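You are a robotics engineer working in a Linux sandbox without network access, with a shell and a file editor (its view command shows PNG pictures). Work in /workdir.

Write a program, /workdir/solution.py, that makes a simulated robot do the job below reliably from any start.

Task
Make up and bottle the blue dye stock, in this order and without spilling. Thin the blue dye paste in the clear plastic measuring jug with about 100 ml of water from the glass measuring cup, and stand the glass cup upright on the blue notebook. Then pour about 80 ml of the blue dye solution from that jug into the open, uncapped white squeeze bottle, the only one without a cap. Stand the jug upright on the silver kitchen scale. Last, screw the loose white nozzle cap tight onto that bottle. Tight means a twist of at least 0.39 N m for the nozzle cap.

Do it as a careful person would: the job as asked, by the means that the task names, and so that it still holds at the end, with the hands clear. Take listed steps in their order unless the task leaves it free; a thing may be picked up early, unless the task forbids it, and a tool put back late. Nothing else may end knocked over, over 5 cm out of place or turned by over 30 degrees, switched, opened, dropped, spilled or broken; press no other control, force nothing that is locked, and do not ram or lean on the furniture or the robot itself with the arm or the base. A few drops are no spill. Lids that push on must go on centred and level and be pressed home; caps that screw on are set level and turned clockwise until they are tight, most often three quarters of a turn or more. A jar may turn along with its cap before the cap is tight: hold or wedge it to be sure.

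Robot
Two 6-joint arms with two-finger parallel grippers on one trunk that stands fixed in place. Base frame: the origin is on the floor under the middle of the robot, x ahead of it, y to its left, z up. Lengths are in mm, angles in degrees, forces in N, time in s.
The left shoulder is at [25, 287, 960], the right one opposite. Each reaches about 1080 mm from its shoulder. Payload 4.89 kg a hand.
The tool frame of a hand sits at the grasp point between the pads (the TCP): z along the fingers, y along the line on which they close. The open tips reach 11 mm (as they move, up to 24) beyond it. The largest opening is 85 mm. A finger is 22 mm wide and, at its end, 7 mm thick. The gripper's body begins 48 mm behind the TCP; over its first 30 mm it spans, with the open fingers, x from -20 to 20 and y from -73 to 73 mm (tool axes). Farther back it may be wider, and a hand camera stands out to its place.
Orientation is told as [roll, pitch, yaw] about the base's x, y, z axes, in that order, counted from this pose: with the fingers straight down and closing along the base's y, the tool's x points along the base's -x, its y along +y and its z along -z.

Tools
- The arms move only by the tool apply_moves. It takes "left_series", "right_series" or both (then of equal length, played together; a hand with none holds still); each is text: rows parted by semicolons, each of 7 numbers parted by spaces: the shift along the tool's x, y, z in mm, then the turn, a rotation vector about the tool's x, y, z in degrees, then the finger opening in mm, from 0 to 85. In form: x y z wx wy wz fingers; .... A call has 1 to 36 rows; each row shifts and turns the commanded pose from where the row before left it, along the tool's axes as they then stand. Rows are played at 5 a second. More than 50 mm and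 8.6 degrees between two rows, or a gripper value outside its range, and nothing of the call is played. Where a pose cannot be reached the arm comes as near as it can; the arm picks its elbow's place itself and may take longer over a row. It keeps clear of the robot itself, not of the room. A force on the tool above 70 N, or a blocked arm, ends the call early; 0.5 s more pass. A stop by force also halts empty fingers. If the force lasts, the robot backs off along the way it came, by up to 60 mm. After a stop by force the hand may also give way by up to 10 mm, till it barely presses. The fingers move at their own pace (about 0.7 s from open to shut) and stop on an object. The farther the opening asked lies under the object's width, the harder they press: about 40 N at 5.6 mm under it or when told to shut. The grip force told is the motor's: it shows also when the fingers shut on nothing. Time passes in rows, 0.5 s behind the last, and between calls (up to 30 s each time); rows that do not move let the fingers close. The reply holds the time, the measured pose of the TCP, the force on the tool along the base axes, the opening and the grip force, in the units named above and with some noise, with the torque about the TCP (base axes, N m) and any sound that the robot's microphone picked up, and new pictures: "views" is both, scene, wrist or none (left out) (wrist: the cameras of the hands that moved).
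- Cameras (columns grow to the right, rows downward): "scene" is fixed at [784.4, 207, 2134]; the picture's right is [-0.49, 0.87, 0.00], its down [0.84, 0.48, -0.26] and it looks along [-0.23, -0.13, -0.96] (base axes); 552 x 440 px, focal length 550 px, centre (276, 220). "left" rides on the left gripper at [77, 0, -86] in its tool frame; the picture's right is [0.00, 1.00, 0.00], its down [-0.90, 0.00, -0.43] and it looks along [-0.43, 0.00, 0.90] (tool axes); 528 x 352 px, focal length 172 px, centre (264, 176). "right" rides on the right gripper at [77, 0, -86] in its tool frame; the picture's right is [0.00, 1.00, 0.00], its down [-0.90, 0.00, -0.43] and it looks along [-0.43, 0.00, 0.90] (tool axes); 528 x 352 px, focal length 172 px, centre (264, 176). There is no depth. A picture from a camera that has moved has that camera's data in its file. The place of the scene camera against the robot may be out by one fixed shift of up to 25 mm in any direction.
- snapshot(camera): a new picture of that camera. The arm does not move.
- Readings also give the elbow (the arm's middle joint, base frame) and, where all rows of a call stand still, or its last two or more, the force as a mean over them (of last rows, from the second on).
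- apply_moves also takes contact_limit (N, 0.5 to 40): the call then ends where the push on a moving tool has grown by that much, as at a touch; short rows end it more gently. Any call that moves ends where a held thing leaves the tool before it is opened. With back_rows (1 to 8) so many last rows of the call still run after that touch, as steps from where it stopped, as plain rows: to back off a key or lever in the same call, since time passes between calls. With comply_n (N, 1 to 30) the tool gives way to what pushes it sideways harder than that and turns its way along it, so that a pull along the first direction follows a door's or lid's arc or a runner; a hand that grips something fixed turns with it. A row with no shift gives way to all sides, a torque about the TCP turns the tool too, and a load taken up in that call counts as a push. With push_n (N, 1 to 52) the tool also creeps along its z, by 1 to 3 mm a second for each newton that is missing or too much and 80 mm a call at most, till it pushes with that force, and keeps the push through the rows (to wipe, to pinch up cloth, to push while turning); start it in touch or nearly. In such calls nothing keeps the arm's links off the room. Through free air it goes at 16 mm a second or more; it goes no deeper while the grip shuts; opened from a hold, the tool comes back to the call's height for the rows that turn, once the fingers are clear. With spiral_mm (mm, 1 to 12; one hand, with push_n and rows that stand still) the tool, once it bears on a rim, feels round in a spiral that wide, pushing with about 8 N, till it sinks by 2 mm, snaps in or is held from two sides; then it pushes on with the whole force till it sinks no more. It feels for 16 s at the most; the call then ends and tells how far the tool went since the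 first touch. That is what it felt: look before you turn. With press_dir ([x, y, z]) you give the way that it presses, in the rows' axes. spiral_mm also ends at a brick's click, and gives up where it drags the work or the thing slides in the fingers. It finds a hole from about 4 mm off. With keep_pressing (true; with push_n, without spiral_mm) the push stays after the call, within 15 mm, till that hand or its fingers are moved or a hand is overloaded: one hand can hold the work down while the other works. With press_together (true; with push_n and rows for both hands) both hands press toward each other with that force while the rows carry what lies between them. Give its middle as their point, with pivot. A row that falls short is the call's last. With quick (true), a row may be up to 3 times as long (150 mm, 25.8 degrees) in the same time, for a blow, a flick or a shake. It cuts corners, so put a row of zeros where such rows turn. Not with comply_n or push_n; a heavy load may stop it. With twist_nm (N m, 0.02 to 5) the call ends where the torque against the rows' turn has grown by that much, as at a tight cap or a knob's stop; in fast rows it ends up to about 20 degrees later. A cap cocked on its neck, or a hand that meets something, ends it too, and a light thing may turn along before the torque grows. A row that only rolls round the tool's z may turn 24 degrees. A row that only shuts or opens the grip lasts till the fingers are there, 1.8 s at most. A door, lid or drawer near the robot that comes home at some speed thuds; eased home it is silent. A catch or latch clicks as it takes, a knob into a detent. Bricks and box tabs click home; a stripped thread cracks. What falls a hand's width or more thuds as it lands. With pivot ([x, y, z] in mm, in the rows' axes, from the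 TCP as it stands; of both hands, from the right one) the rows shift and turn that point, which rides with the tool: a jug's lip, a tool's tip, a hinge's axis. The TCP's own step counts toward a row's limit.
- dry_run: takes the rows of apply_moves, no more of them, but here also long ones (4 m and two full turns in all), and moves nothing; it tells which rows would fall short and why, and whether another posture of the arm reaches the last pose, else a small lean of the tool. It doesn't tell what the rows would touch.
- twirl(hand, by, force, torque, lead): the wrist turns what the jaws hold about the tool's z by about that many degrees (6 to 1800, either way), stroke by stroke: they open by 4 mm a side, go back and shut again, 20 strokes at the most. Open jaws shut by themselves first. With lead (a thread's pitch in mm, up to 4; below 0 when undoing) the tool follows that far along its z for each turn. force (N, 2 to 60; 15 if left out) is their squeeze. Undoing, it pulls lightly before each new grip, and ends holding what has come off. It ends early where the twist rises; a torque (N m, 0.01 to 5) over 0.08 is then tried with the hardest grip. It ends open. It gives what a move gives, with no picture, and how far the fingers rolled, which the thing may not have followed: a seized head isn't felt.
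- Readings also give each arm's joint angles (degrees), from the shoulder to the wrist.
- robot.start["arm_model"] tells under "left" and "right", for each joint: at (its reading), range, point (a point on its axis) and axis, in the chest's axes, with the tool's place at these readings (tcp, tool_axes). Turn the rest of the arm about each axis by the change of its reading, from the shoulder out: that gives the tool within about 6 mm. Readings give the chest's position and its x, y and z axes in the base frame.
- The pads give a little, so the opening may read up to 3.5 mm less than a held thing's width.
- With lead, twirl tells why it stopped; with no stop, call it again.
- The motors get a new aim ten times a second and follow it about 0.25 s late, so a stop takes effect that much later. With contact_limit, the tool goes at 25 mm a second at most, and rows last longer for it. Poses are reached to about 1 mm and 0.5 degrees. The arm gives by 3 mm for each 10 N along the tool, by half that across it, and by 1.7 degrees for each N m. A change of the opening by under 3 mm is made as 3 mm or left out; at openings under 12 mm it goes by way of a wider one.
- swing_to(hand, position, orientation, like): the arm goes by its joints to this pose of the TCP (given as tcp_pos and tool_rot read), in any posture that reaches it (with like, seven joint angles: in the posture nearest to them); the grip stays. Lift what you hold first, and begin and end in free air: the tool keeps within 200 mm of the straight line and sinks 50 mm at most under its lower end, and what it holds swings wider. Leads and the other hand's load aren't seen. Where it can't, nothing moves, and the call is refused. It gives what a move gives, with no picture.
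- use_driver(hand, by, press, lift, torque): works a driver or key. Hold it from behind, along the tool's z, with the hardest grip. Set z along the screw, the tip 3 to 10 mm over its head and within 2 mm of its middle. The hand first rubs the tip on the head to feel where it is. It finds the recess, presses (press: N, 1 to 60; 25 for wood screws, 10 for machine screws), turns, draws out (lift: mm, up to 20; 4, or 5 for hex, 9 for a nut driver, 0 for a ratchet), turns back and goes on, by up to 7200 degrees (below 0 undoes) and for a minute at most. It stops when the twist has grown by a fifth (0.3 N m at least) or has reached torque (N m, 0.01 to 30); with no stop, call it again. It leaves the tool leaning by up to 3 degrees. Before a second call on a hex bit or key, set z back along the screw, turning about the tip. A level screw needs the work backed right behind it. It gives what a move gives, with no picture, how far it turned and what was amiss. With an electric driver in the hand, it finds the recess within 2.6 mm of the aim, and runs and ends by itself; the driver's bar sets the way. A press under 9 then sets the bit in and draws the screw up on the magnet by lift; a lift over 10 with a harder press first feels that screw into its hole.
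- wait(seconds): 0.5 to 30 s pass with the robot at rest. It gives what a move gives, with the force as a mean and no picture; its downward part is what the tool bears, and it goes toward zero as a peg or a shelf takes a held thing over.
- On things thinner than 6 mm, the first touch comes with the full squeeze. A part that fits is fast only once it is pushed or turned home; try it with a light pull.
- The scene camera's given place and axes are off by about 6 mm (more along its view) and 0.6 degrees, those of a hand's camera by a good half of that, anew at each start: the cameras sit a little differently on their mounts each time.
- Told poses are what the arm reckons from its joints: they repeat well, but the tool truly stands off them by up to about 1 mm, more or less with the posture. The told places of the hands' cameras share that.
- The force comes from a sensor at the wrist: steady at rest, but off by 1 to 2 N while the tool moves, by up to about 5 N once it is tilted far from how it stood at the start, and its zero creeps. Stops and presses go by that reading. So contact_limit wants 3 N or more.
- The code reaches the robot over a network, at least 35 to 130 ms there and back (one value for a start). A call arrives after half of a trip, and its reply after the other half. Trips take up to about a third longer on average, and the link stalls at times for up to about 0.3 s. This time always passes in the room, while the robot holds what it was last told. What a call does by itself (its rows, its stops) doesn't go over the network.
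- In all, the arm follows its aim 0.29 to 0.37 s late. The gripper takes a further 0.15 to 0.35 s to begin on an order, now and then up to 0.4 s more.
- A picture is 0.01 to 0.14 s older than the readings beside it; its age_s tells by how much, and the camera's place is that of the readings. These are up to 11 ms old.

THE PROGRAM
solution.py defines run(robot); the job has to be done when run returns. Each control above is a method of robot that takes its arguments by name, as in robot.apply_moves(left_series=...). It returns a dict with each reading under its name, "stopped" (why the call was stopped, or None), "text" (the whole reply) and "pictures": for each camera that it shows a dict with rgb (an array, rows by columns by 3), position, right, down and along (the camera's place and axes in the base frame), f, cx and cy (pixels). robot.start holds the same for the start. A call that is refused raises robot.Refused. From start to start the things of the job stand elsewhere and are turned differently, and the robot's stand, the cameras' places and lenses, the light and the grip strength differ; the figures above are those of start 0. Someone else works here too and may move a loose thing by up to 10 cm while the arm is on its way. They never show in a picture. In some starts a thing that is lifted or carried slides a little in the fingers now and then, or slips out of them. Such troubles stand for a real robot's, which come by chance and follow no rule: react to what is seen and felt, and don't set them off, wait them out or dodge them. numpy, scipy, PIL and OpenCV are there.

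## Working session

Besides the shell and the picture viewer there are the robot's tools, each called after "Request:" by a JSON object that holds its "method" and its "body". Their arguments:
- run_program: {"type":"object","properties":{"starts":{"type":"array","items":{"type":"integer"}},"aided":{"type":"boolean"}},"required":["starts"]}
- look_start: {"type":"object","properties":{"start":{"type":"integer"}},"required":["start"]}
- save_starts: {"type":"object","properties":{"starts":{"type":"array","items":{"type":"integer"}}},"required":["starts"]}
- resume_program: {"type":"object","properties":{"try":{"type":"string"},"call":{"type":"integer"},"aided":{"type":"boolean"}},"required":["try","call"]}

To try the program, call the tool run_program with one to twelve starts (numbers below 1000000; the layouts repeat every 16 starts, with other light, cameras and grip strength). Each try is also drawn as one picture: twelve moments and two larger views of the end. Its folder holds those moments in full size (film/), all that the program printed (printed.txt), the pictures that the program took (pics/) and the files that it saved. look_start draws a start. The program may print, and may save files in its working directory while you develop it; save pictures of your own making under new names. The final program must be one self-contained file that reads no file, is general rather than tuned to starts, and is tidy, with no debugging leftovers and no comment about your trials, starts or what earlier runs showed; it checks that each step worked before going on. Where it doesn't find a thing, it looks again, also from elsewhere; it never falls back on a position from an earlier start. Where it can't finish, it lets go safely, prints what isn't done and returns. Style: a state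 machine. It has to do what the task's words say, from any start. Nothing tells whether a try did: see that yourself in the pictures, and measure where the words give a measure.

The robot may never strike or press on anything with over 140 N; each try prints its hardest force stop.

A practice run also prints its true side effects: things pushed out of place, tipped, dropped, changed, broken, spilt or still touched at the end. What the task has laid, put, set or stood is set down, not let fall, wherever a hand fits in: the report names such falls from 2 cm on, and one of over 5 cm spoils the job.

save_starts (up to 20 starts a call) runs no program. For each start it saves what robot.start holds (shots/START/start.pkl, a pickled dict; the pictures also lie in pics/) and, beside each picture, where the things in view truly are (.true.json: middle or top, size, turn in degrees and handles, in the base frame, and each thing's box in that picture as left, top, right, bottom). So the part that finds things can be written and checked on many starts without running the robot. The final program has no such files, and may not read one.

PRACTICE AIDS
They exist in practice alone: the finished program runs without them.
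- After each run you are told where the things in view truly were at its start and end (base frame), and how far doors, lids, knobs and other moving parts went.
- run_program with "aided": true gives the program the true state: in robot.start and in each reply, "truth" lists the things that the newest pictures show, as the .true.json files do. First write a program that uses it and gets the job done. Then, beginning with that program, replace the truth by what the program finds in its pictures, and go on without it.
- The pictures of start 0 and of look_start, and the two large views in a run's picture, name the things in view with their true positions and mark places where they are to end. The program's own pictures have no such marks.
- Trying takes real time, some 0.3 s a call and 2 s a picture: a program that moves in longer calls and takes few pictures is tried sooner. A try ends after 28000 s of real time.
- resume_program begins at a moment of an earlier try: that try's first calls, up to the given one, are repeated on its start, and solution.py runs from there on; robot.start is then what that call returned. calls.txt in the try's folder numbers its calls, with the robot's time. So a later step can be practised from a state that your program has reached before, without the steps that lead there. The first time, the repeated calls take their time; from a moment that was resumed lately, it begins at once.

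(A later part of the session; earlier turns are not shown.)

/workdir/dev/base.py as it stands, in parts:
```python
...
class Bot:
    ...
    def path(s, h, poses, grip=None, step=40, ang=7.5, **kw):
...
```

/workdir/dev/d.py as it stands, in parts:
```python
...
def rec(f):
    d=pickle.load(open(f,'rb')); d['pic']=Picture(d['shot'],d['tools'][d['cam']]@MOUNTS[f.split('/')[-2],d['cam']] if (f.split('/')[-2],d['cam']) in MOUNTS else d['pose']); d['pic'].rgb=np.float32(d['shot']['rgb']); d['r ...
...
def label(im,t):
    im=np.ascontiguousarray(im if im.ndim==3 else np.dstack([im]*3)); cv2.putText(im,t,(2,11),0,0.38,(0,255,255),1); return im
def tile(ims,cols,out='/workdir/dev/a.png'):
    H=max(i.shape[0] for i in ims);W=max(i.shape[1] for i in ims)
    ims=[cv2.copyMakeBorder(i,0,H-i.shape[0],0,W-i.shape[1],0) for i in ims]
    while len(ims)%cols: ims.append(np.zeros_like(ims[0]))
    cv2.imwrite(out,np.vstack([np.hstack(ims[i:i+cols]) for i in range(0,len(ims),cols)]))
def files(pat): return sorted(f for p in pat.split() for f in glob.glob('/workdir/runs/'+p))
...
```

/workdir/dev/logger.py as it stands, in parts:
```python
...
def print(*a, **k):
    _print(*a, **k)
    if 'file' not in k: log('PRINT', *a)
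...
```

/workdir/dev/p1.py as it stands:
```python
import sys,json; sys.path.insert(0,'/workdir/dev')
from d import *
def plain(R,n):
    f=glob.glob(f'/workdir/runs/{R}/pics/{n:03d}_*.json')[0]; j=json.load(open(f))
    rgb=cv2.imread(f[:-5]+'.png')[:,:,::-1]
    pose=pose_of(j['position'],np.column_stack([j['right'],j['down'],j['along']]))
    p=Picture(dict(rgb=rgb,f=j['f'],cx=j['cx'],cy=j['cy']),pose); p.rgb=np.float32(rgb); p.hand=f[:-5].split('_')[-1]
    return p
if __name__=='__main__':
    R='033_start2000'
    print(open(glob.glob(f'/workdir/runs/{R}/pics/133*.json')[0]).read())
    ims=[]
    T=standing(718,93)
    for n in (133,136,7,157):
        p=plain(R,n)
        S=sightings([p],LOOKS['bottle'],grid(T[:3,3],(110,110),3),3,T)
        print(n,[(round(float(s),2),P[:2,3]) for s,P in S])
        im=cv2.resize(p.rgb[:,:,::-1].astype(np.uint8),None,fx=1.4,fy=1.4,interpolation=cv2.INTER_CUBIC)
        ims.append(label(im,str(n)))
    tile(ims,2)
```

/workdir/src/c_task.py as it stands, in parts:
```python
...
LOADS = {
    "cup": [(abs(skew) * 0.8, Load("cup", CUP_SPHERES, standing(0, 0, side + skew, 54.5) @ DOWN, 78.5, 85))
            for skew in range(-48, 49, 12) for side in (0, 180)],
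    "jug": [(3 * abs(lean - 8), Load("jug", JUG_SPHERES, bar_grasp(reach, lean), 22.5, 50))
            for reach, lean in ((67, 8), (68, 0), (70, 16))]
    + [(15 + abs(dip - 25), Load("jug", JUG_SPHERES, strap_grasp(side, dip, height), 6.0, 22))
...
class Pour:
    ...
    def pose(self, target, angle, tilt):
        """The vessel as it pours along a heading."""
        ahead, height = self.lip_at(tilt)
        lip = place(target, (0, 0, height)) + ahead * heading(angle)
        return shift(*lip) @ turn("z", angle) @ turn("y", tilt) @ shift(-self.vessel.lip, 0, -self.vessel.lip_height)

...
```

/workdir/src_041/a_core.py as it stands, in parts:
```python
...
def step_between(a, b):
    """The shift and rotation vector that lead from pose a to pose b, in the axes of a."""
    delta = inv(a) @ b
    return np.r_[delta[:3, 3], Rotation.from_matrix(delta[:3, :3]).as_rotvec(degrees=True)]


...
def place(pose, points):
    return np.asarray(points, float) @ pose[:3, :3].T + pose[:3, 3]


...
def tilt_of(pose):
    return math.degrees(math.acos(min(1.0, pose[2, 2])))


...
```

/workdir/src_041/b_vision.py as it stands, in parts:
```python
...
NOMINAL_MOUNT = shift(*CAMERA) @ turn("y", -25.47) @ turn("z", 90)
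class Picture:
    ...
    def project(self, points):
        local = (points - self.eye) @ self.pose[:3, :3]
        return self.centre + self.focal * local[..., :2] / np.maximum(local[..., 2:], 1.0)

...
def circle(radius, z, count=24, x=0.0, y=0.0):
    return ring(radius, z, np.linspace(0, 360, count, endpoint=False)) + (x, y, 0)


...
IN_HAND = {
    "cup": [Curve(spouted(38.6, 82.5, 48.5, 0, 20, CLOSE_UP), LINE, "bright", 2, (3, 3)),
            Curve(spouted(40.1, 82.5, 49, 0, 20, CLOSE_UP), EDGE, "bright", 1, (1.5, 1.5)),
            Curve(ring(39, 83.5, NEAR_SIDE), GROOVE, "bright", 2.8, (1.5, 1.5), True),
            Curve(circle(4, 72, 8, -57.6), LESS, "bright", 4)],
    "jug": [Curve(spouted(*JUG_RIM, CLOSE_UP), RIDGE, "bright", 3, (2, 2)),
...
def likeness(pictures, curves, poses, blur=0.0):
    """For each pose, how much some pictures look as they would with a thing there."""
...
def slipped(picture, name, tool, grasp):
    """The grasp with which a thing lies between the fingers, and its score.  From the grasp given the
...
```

View /workdir/dev/a.png

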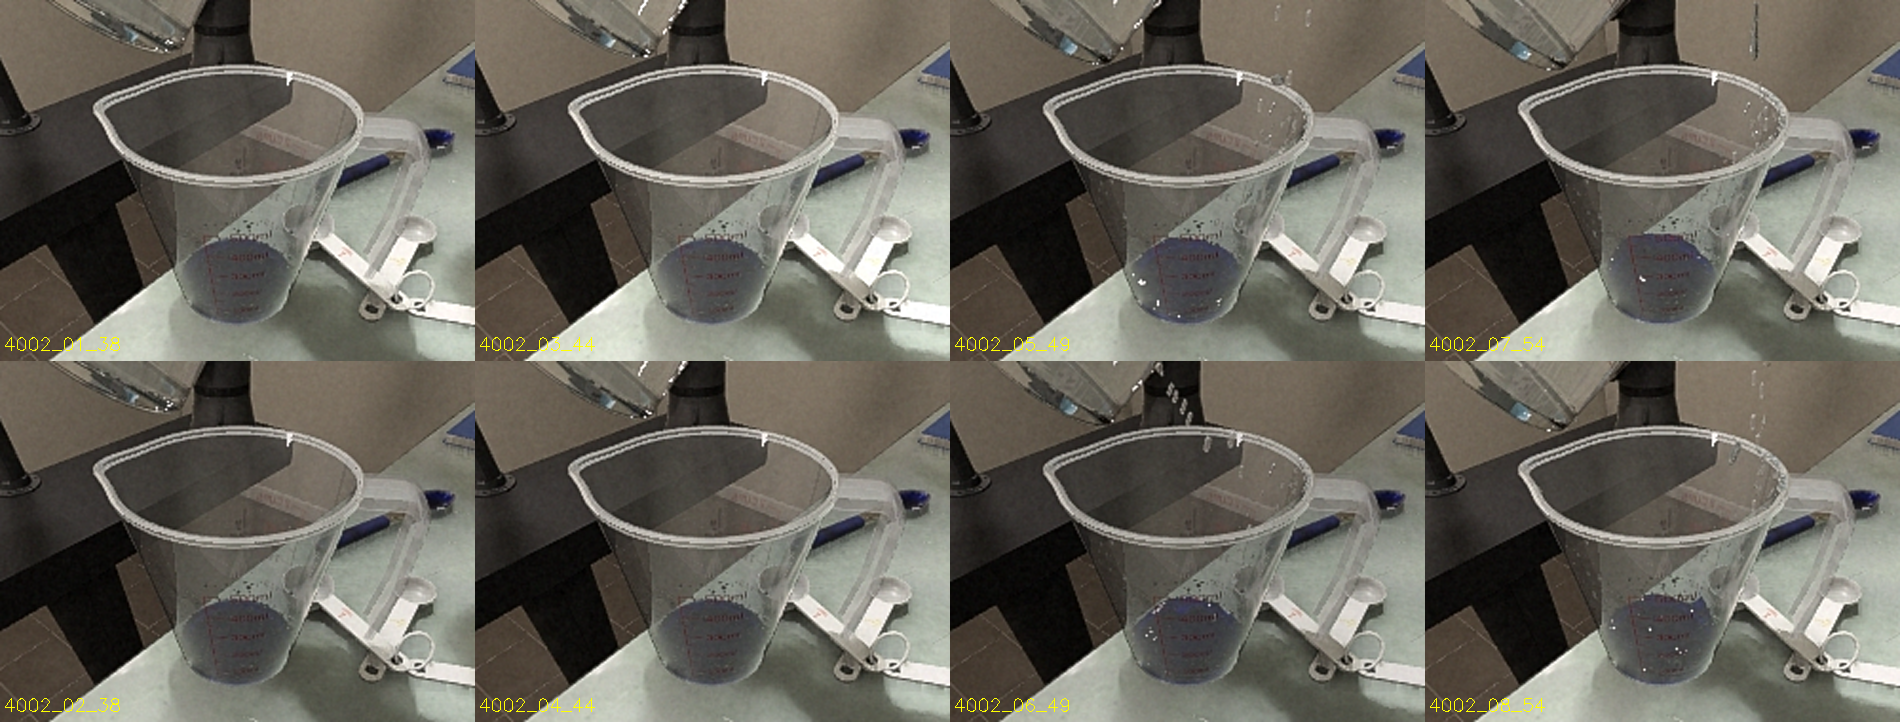

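View /workdir/dev/b.png

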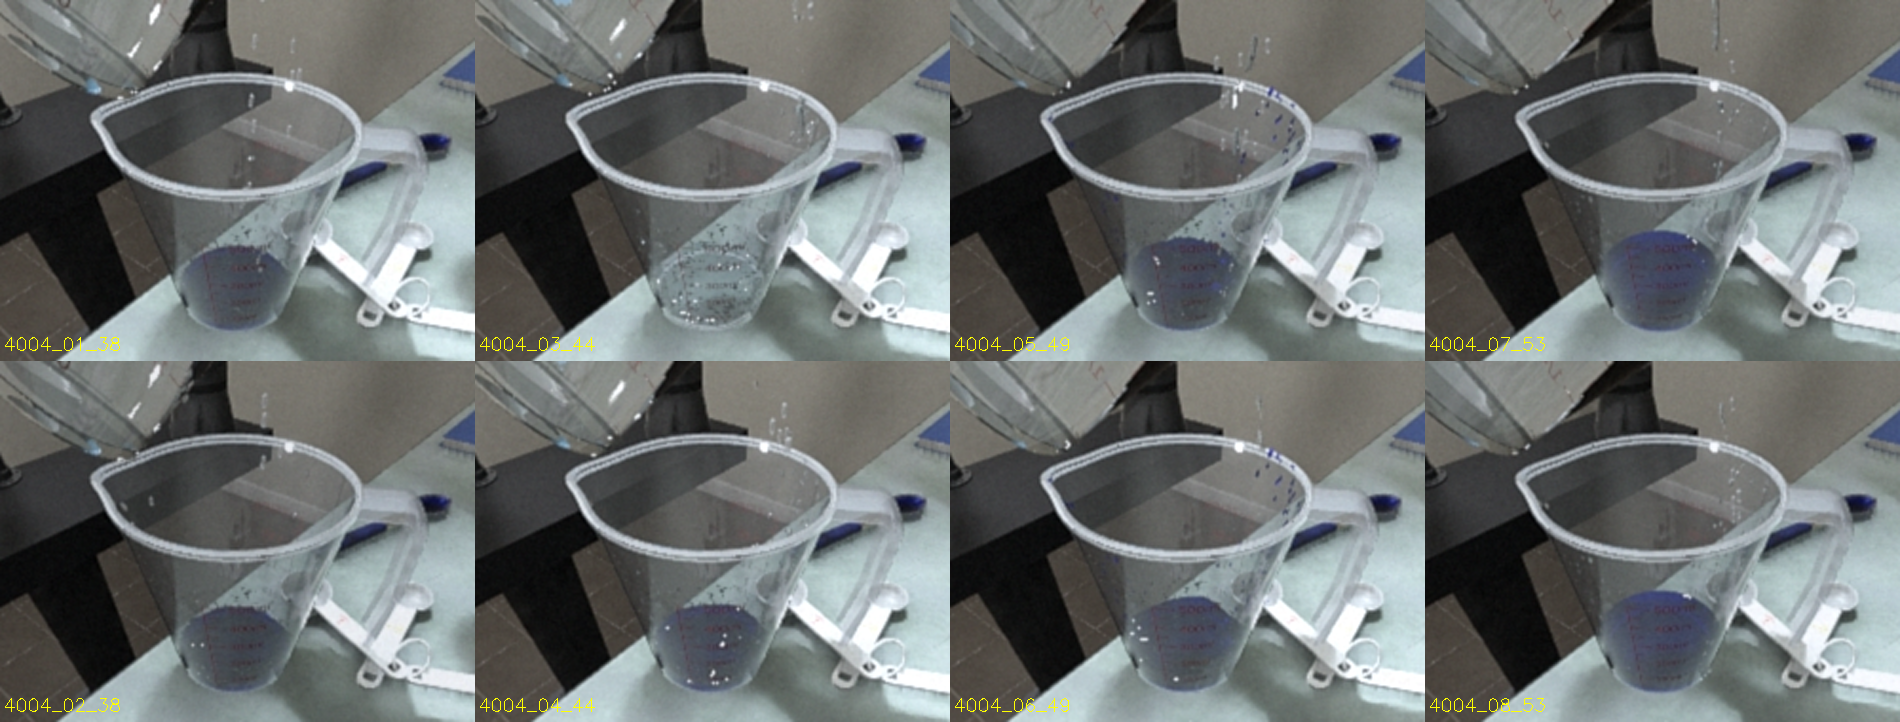

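View /workdir/dev/c.png

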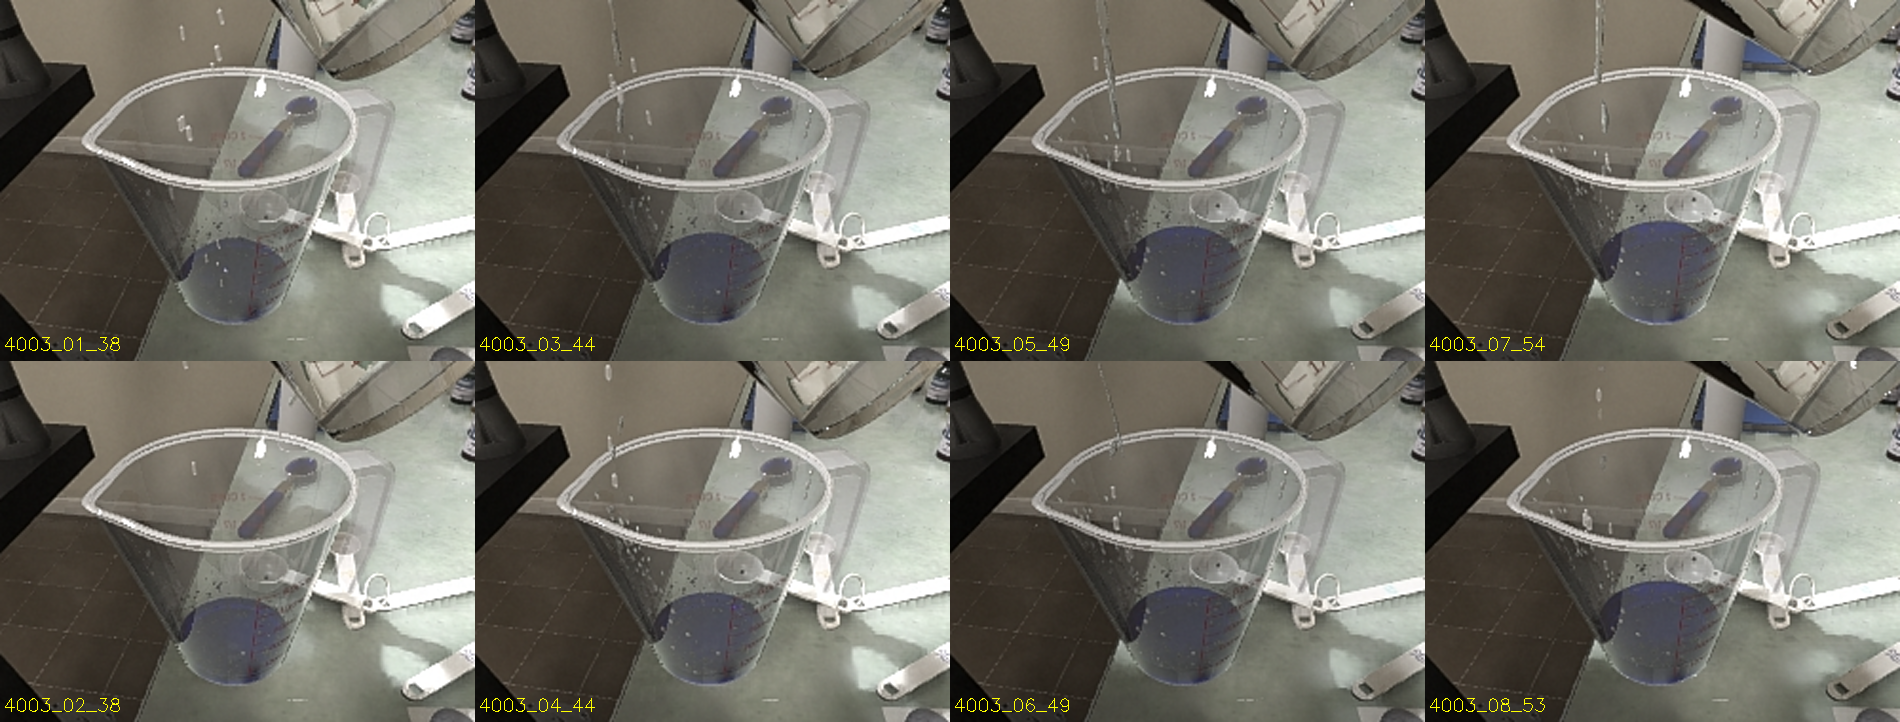

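```bash
cd /workdir && export OMP_NUM_THREADS=1 OPENBLAS_NUM_THREADS=1 && grep -E "gauge|HELD" runs/044_start4002/log.txt | cut -c1-100; grep -E "gauge" runs/044_start400[34]/log.txt | cut -c1-120; ls runs/044_start4002/*.pkl | xargs -n1 basename | tr '\n' ' '; grep -n "def slipped" -B42 -A45 src/b_vision.py; cat dev/d.py
```

```text
  HELD call 38 cup err [ 3.4  0.5  1.2 -2.9] tilt 18.9 z 1055.3 w 78.1 F [-0.7  0.4 -4.6] [np.float6
  gauge 15 cup 0.57 [  1.6  -0.3 -10.   -0.1  -6.3   0.2]
  HELD call 39 cup err [ 3.   0.3 10.3 -9.2] tilt 25.2 z 1047.8 w 78.1 F [-0.7  0.4 -4.6] [np.float6
  gauge 28 cup 0.43 [-0.6  0.1  3.4  0.2  1.9  0.3]
  HELD call 76 cup err [ 3.1 -0.2  6.8 -7.5] tilt 56.5 z 1051.0 w 78.1 F [-0.4  0.  -5. ] [np.float6
  gauge 30 cup 0.32 [ 0.  0.  0. -0.  0. -0.]
  gauge 32 cup 0.40 [ 0.  0.  0. -0.  0. -0.]
  gauge 34 cup 0.37 [ 0.  0.  0. -0.  0. -0.]
runs/044_start4003/log.txt:  gauge 10 cup 0.52 [ 1.4  0.2  0.4  0.3  1.  -0.4]
runs/044_start4003/log.txt:  gauge 18 cup 0.51 [ 0.4  0.3  0.4 -0.   0.4  0.3]
runs/044_start4003/log.txt:  gauge 26 cup 0.45 [ 0.5 -0.6  0.1 -0.6  0.7  0.7]
runs/044_start4004/log.txt:  gauge 10 cup 0.51 [ 0.5 -0.3  2.5 -0.3 -0.3 -1.2]
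runs/044_start4004/log.txt:  gauge 22 cup 0.51 [ 0.9 -0.4 -1.4  0.2 -0.2  0.5]
runs/044_start4004/log.txt:  gauge 28 cup 0.39 [0. 0. 0. 0. 0. 0.]
runs/044_start4004/log.txt:  gauge 30 cup 0.50 [-1.   0.5  1.6  0.2 -0.   1.3]
001_left_survey-survey-overview-view.pkl 002_left_survey-survey-overview-view.pkl 003_left_survey-survey-overview-view.pkl 004_right_survey-survey-overview-view.pkl 005_right_survey-survey-overview-view.pkl 006_right_survey-survey-overview-view.pkl 007_left_survey-inspect-look_at-view_of-view.pkl 008_left_fetch-inspect-look_at-view_of-view.pkl 009_left_fetch-take-confirm-view_of-view.pkl 010_left_fetch-take-check_hold-regauge.pkl 011_right_pour-inspect-look_at-view_of-view.pkl 012_right_pour-confirm-view_of-view.pkl 013_right_pour.pkl 014_left_pour-check_hold-regauge.pkl 015_left_pour-check_hold-regauge.pkl 016_right_pour-confirm-view_of-view.pkl 017_right_pour.pkl 018_left_pour-check_hold-regauge.pkl 019_right_pour.pkl 020_left_pour-check_hold-regauge.pkl 021_right_pour.pkl 022_left_pour-check_hold-regauge.pkl 023_right_pour.pkl 024_left_pour-check_hold-regauge.pkl 025_right_pour.pkl 026_left_pour-check_hold-regauge.pkl 027_right_pour.pkl 028_left_pour-check_hold-regauge.pkl 029_right_pour.pkl 030_left_pour-check_hold-regauge.pkl 031_right_pour.pkl 032_left_pour-check_hold-regauge.pkl 033_right_pour.pkl 034_left_pour-check_hold-regauge.pkl 035_right_pour.pkl 238-    """The likeliest poses of a thing that stands near one of some spots, as pairs of score and pose.
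239-    A pose scores less the farther it is from a belief."""
240-    def score(poses, blur=0.0):
241-        doubt = 0 if belief is None else (norm(poses[:, :2, 3] - belief[:2, 3], axis=1) / 1000
242-                                          + 0.03 * bool(look.yaws) * (1 - poses[:, :2, 0] @ belief[:2, 0]))
243-        return likeness(pictures, look.curves, poses, blur) - doubt
244-
245-    def placed(spots, yaws):
246-        turns = np.arange(yaws)[:, None] * vec(0, 0, 360 / yaws)
247-        return nudges(np.c_[np.repeat(spots, yaws, 0), np.tile(turns, (len(spots), 1))])
248-
249-    poses, found = placed(spots, look.yaws or 1), []
250-    scores = score(poses, 0.6 * look.step)
251-    for _ in range(count):
252-        pose = poses[scores.argmax()]
253-        scores[norm(poses[:, :2, 3] - pose[:2, 3], axis=1) < 4 * look.step] = -1
254-        if look.yaws == 1:
255-            turned = pose @ placed(grid(0, (4.5, 4.5), 1.5), 45)
256-            pose = turned[score(turned).argmax()]
257-        found.append(climb(score, pose, vec(0.5 * look.step, 0.5 * look.step, 0, 0, 0, 6 * bool(look.yaws)))[::-1])
258-    return sorted(found, key=lambda sighting: -sighting[0])
259-
260-
261-def grid(centre, reach, step):
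262-    """Points around a centre, as far as a reach along x and along y."""
263-    return np.array(list(itertools.product(*(np.arange(-r, r + 1, step) for r in reach), [0]))) + centre
264-
265-
266-def capped_bottles(pictures):
267-    """The poses of the bottles that bear a red tip."""
268-    found = []
269-    for picture in pictures:
270-        redness = picture.layers["red"] - np.nanmedian(picture.layers["red"])
271-        for pixel in cv2.connectedComponentsWithStats(np.uint8(redness > 0.6))[3][1:]:
272-            ray = picture.pose[:3, :3] @ np.r_[(pixel - picture.centre) / picture.focal, 1]
273-            tip = picture.eye + ray * (COUNTER + CAPPED_HEIGHT - 10 - picture.eye[2]) / ray[2]
274-            if all(norm(tip[:2] - pose[:2, 3]) > 25 for pose in found):
275-                score, pose = sightings(pictures, LOOKS["bottle"], grid((*tip[:2], COUNTER), (9, 9), 3), 1)[0]
276-                found += [pose] if score > 0.27 else []
277-    return found
278-
279-
280:def slipped(picture, name, tool, grasp):
281-    """The grasp with which a thing lies between the fingers, and its score.  From the grasp given the
282-    thing may have slid and turned along the pads, and given way a little otherwise; that grasp is
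283-    kept unless another one fits clearly better."""
284-    def score(poses):
285-        return likeness([picture], IN_HAND[name], poses @ inv(grasp))
286-
287-    steps = np.array(list(itertools.product(range(-12, 13, 2), [0], range(-16, 45, 2), [0], range(-18, 19, 3), [0])))
288-    starts, sizes = tool @ nudges(steps), (steps ** 2).sum(1)
289-    scores = score(starts) - 0.12 * sizes / (sizes + 250)
290-    fits = [climb(score, start, vec(2, 0.7, 2, 0.7, 2, 0.7), 0.004) for start in (tool, starts[scores.argmax()])]
291-    pose, best = fits[int(fits[1][1] > fits[0][1] + 0.05)]
292-    before = score(tool[None])[0]
293-    return (grasp @ inv(pose) @ tool, best) if best > max(before + 0.08, 0.3) else (grasp, before)
294-
295-
296-# ---------------------------------------------------------------- levels
297-
298-BOTTLE_BORE, BOTTLE_FLOOR = 24.5, 1.2
299-
300-
301-def facing(picture, pose):
302-    """The heading from a thing toward the camera, in the thing's frame."""
303-    x, y, _ = place(inv(pose), picture.eye)
304-    return math.degrees(math.atan2(y, x))
305-
306-
307-def jug_content(picture, pose):
308-    """The volume in the standing jug, from the height of the far edge of the blue surface; 0 if none shows."""
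309-    heights, angles = np.arange(-8, 50, 0.25), facing(picture, pose) + np.arange(130, 231, 3)
310-    points = place(pose, [ring(JUG.bore + JUG.taper * h, h, angles) for h in heights])
311-    drop = -ndimage.gaussian_filter1d(picture.values("blue", points), 7, axis=0, order=1)
312-    edge = np.sqrt(np.fmax(drop, 0)).mean(1)
313-    return filled(JUG, heights[edge.argmax()]) if edge.max() > 0.045 else 0.0
314-
315-
316-def bottle_content(picture, pose):
317-    """The volume in the bottle; 0 if no blue shows.  Through its near wall show three zones: the side of
318-    the liquid, its paler top, and the empty part; the level is the one that tells them apart best."""
319-    heights, angles = np.arange(0, BOTTLE_SHOULDER - 10, 0.5), facing(picture, pose) + np.arange(-50, 51, 4)
320-    points = np.array([ring(BOTTLE_BORE, h, angles) for h in heights])
321-    blue = picture.values("blue", place(pose, points))
322-    blue -= np.median(blue[-80:], axis=0)
323-    sight = points - place(inv(pose), picture.eye)
324-    chord = -2 * (sight[..., :2] * points[..., :2]).sum(2) / (sight[..., :2] ** 2).sum(2)
325-    usable = np.isfinite(blue) & (points[..., 2] > 3)
import sys, pickle, glob, os
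import numpy as np
np.set_printoptions(precision=1,suppress=True,linewidth=190)
exec(compile(''.join(open('/workdir/src/'+f).read() for f in ('a_core.py','b_vision.py','c_task.py')),'sol','exec'))
MOUNTS=pickle.load(open('/workdir/dev/mounts.pkl','rb')) if os.path.exists('/workdir/dev/mounts.pkl') else {}
def rec(f):
    d=pickle.load(open(f,'rb')); d['pic']=Picture(d['shot'],d['tools'][d['cam']]@MOUNTS[f.split('/')[-2],d['cam']] if (f.split('/')[-2],d['cam']) in MOUNTS else d['pose']); d['pic'].rgb=np.float32(d['shot']['rgb']); d['run']=f.split('/')[-2]; d['tag']=f.split('/')[-2].replace('_start',':')[1:]+':'+f.split('/')[-1][:3]; return d
def true(d,n):
    t=d['truth'][n]
    if n=='scale': return standing(*t['top'][:2],t['yaw']+90)
    o={'cup':12.2,'jug':17.5}.get(n,0)*heading(t['yaw'])
    return standing(t['centre'][0]+o[0],t['centre'][1]+o[1],t['yaw'],t['foot_top_z'][0])
def flat(p,o,ex,ey,xr,yr,res,img=None):
    xs=np.arange(xr[0],xr[1],res); ys=np.arange(yr[1],yr[0],-res)
    uv=p.project(vec(*o)+xs[None,:,None]*vec(*ex)+ys[:,None,None]*vec(*ey)).astype(np.float32)
    return cv2.remap(np.ascontiguousarray(p.rgb[:,:,::-1]) if img is None else img,uv[...,0],uv[...,1],cv2.INTER_CUBIC).clip(0,255).astype(np.uint8)
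def upright(p,o,xr,yr,res,img=None):
    v=o-p.eye; a=math.degrees(math.atan2(v[1],v[0])); return flat(p,o,heading(a-90),(0,0,1),xr,yr,res,img)
def label(im,t):
    im=np.ascontiguousarray(im if im.ndim==3 else np.dstack([im]*3)); cv2.putText(im,t,(2,11),0,0.38,(0,255,255),1); return im
def tile(ims,cols,out='/workdir/dev/a.png'):
    H=max(i.shape[0] for i in ims);W=max(i.shape[1] for i in ims)
    ims=[cv2.copyMakeBorder(i,0,H-i.shape[0],0,W-i.shape[1],0) for i in ims]
    while len(ims)%cols: ims.append(np.zeros_like(ims[0]))
    cv2.imwrite(out,np.vstack([np.hstack(ims[i:i+cols]) for i in range(0,len(ims),cols)]))
def files(pat): return sorted(f for p in pat.split() for f in glob.glob('/workdir/runs/'+p))
_W={}
def world(run):
    """start poses of all things in a run (aided runs)"""
    if run not in _W:
        F=sorted(glob.glob(f'/workdir/runs/{run}/[0-9]*.pkl')); W={}
        for f in F:
            d=pickle.load(open(f,'rb'))
            for n in d['truth']:
                if n not in W: W[n]=true(d,n)
            if len(W)==6: break
        for n in W: W[n][2,3]=COUNTER
        _W[run]=W
    return _W[run]
def truth_of(d,n,f=''):
    T=world(d['run'])[n] if 'overview' in f or n not in d['truth'] else true(d,n)
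    if n=='notebook': T[2,3]=COUNTER
    return T
```

```bash
cd /workdir && export OMP_NUM_THREADS=1 OPENBLAS_NUM_THREADS=1 && grep -n "IN_HAND =" -B22 -A8 src/b_vision.py; grep -n "def likeness" -A32 src/b_vision.py; cat > dev/g1.py <<'E'
import sys; sys.path.insert(0,'/workdir/dev')
from p1 import *
ims=[]
def draw(p,poses,t):
    im=cv2.resize(p.rgb[:,:,::-1].astype(np.uint8),None,fx=2.5,fy=2.5,interpolation=cv2.INTER_CUBIC)
    for P,c in poses:
        for cu in IN_HAND['cup']:
            for u in p.project(place(P,cu.points)): cv2.circle(im,tuple(int(v) for v in (u+.5)*2.5),1,c,-1)
    ims.append(label(im[250:780,400:920],t))
g0=LOADS['cup'][8][1].grasp
for n in (10,14,15,20):
    d=rec(files(f'044_start4002/{n:03d}*.pkl')[0]); tool=d['tools']['left']; mount=inv(tool)@d['pose']
    g,s=slipped(d['pic'],'cup',tool,g0); s0=likeness([d['pic']],IN_HAND['cup'],(tool@inv(g0))[None])[0]
    print(n,round(s0,2),round(s,2),step_between(g0,g)); draw(d['pic'],[(tool@inv(g0),(0,255,0)),(tool@inv(g),(0,0,255))],str(n))
g=g0
for n in (35,43,47,52,57,62,66):
    p=plain('042_start4002',n); tool=p.pose@inv(NOMINAL_MOUNT); p.pose=tool@mount
    s0=likeness([p],IN_HAND['cup'],(tool@inv(g))[None])[0]; g,s=slipped(p,'cup',tool,g)
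    print('042',n,round(s0,2),round(s,2),step_between(g0,g),'tilt',round(tilt_of(tool@inv(g0)),1),round(tilt_of(tool@inv(g)),1))
    if n in (47,57): draw(p,[(tool@inv(g0),(0,255,0)),(tool@inv(g),(0,0,255))],'042 '+str(n))
tile(ims,3)
E
python3 dev/g1.py
```

```text
186-        Curve(circle(14.7, 161), EDGE, "bright", 1.5, (1, 0.5)),                    # the open mouth
187-        Curve(circle(11, 161), EDGE, "white", 6, (1.5, 0)),
188-        Curve(circle(12, 161), LESS, "red", 6, (1.2, 0)),                           # no red tip
189-        Curve(ring(25.5, 140, NEAR_SIDE), MORE, "bright", 1.5, (0, 1), True),
190-        Curve(ring(23, 2, NEAR_SIDE), LESS, "bright", 3, (0, 1), True),             # the bottom
191-        Curve(ring(23, 2, FAR_SIDE), RIDGE, "bright", 6, (0, 0.5), True),
192-        *(Curve(side, EDGE, "bright", 1.5, (0, 1), True) for side in flanks(25.2, 5, 135)),
193-        *(Curve(side, MORE, "white", 5, (0, 1), True) for side in flanks(25.2, 5, 135))], 3, 0, 0.3),
194-    "cap": Look([
195-        Curve(circle(18.5, 11), MORE, "white", 4, (1.5, 1.5)),
196-        Curve(circle(18.5, 12), MORE, "bright", 1.5, (1.5, 1.5)),
197-        Curve(circle(5, 14, 8), LESS, "bright", 2, (1.3, 0)),                       # the nozzle
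198-        Curve(circle(4, 19, 8), LESS, "bright", 5, (0, 1.3))], 3, 0, 0.3),
199-    "notebook": Look([
200-        Curve(side, MORE, "blue", 4) for side in sides((-75, 75), (-104, 104), NOTEBOOK_HEIGHT, 0.08)], 14, 24, 0.5),
201-    "scale": Look([
202-        *(Curve(side, MORE, "white", 5) for side in SCALE_EDGES),
203-        *(Curve(side, EDGE, "bright", 4, (0.7, 0.7)) for side in SCALE_EDGES),
204-        *(Curve(side, LESS, "white", 8, (0.5, 0.5)) for side in SCALE_DISPLAY),
205-        Curve(SCALE_BUTTON, GROOVE, "bright", 4, (0.7, 0.7))], 12, 24, 0.26),
206-}
207-CLOSE_UP = np.arange(-180, 180, 6)
208:IN_HAND = {
209-    "cup": [Curve(spouted(38.6, 82.5, 48.5, 0, 20, CLOSE_UP), LINE, "bright", 2, (3, 3)),
210-            Curve(spouted(40.1, 82.5, 49, 0, 20, CLOSE_UP), EDGE, "bright", 1, (1.5, 1.5)),
211-            Curve(ring(39, 83.5, NEAR_SIDE), GROOVE, "bright", 2.8, (1.5, 1.5), True),
212-            Curve(circle(4, 72, 8, -57.6), LESS, "bright", 4)],
213-    "jug": [Curve(spouted(*JUG_RIM, CLOSE_UP), RIDGE, "bright", 3, (2, 2)),
214-            Curve(spouted(*JUG_RIM, SPOUT), RIDGE, "bright", 3, (0.5, 0.5))],
215-    "cap": [Curve(circle(17.1, 12), MORE, "bright", 2, (1.5, 1.5)),
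216-            Curve(ring(18.1, 12, range(-125, 126, 10)), MORE, "bright", 0.8, (3, 3), True),
225:def likeness(pictures, curves, poses, blur=0.0):
226-    """For each pose, how much some pictures look as they would with a thing there."""
227-    total, seen = np.zeros((2, len(poses)))
228-    for picture in pictures:
229-        near = np.flatnonzero((np.abs(picture.project(poses[:, :3, 3]) / picture.centre - 1) < 1.4).all(1))
230-        for part in (near[i:i + 1000] for i in range(0, len(near), 1000)):
231-            score, share = match(picture, curves, poses[part], blur)
232-            total[part] += score
233-            seen[part] += share
234-    return 1.3 * total / (seen + 0.3)
235-
236-
237-def sightings(pictures, look, spots, count, belief=None):
238-    """The likeliest poses of a thing that stands near one of some spots, as pairs of score and pose.
239-    A pose scores less the farther it is from a belief."""
240-    def score(poses, blur=0.0):
241-        doubt = 0 if belief is None else (norm(poses[:, :2, 3] - belief[:2, 3], axis=1) / 1000
242-                                          + 0.03 * bool(look.yaws) * (1 - poses[:, :2, 0] @ belief[:2, 0]))
243-        return likeness(pictures, look.curves, poses, blur) - doubt
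244-
245-    def placed(spots, yaws):
246-        turns = np.arange(yaws)[:, None] * vec(0, 0, 360 / yaws)
247-        return nudges(np.c_[np.repeat(spots, yaws, 0), np.tile(turns, (len(spots), 1))])
248-
249-    poses, found = placed(spots, look.yaws or 1), []
250-    scores = score(poses, 0.6 * look.step)
251-    for _ in range(count):
252-        pose = poses[scores.argmax()]
253-        scores[norm(poses[:, :2, 3] - pose[:2, 3], axis=1) < 4 * look.step] = -1
254-        if look.yaws == 1:
255-            turned = pose @ placed(grid(0, (4.5, 4.5), 1.5), 45)
256-            pose = turned[score(turned).argmax()]
257-        found.append(climb(score, pose, vec(0.5 * look.step, 0.5 * look.step, 0, 0, 0, 6 * bool(look.yaws)))[::-1])
10 0.46 0.46 [0. 0. 0. 0. 0. 0.]
14 0.42 0.42 [0. 0. 0. 0. 0. 0.]
15 0.4 0.57 [  1.6  -0.3 -10.   -0.1  -6.3   0.2]
20 0.42 0.42 [0. 0. 0. 0. 0. 0.]
042 35 0.48 0.48 [0. 0. 0. 0. 0. 0.] tilt 0.4 0.4
042 43 0.45 0.45 [0. 0. 0. 0. 0. 0.] tilt 0.4 0.4
042 47 0.45 0.45 [0. 0. 0. 0. 0. 0.] tilt 19.0 19.0
042 52 0.45 0.45 [0. 0. 0. 0. 0. 0.] tilt 22.0 22.0
042 57 0.41 0.41 [0. 0. 0. 0. 0. 0.] tilt 29.8 29.8
042 62 0.44 0.44 [0. 0. 0. 0. 0. 0.] tilt 38.0 38.0
042 66 0.43 0.43 [0. 0. 0. 0. 0. 0.] tilt 43.7 43.7
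```

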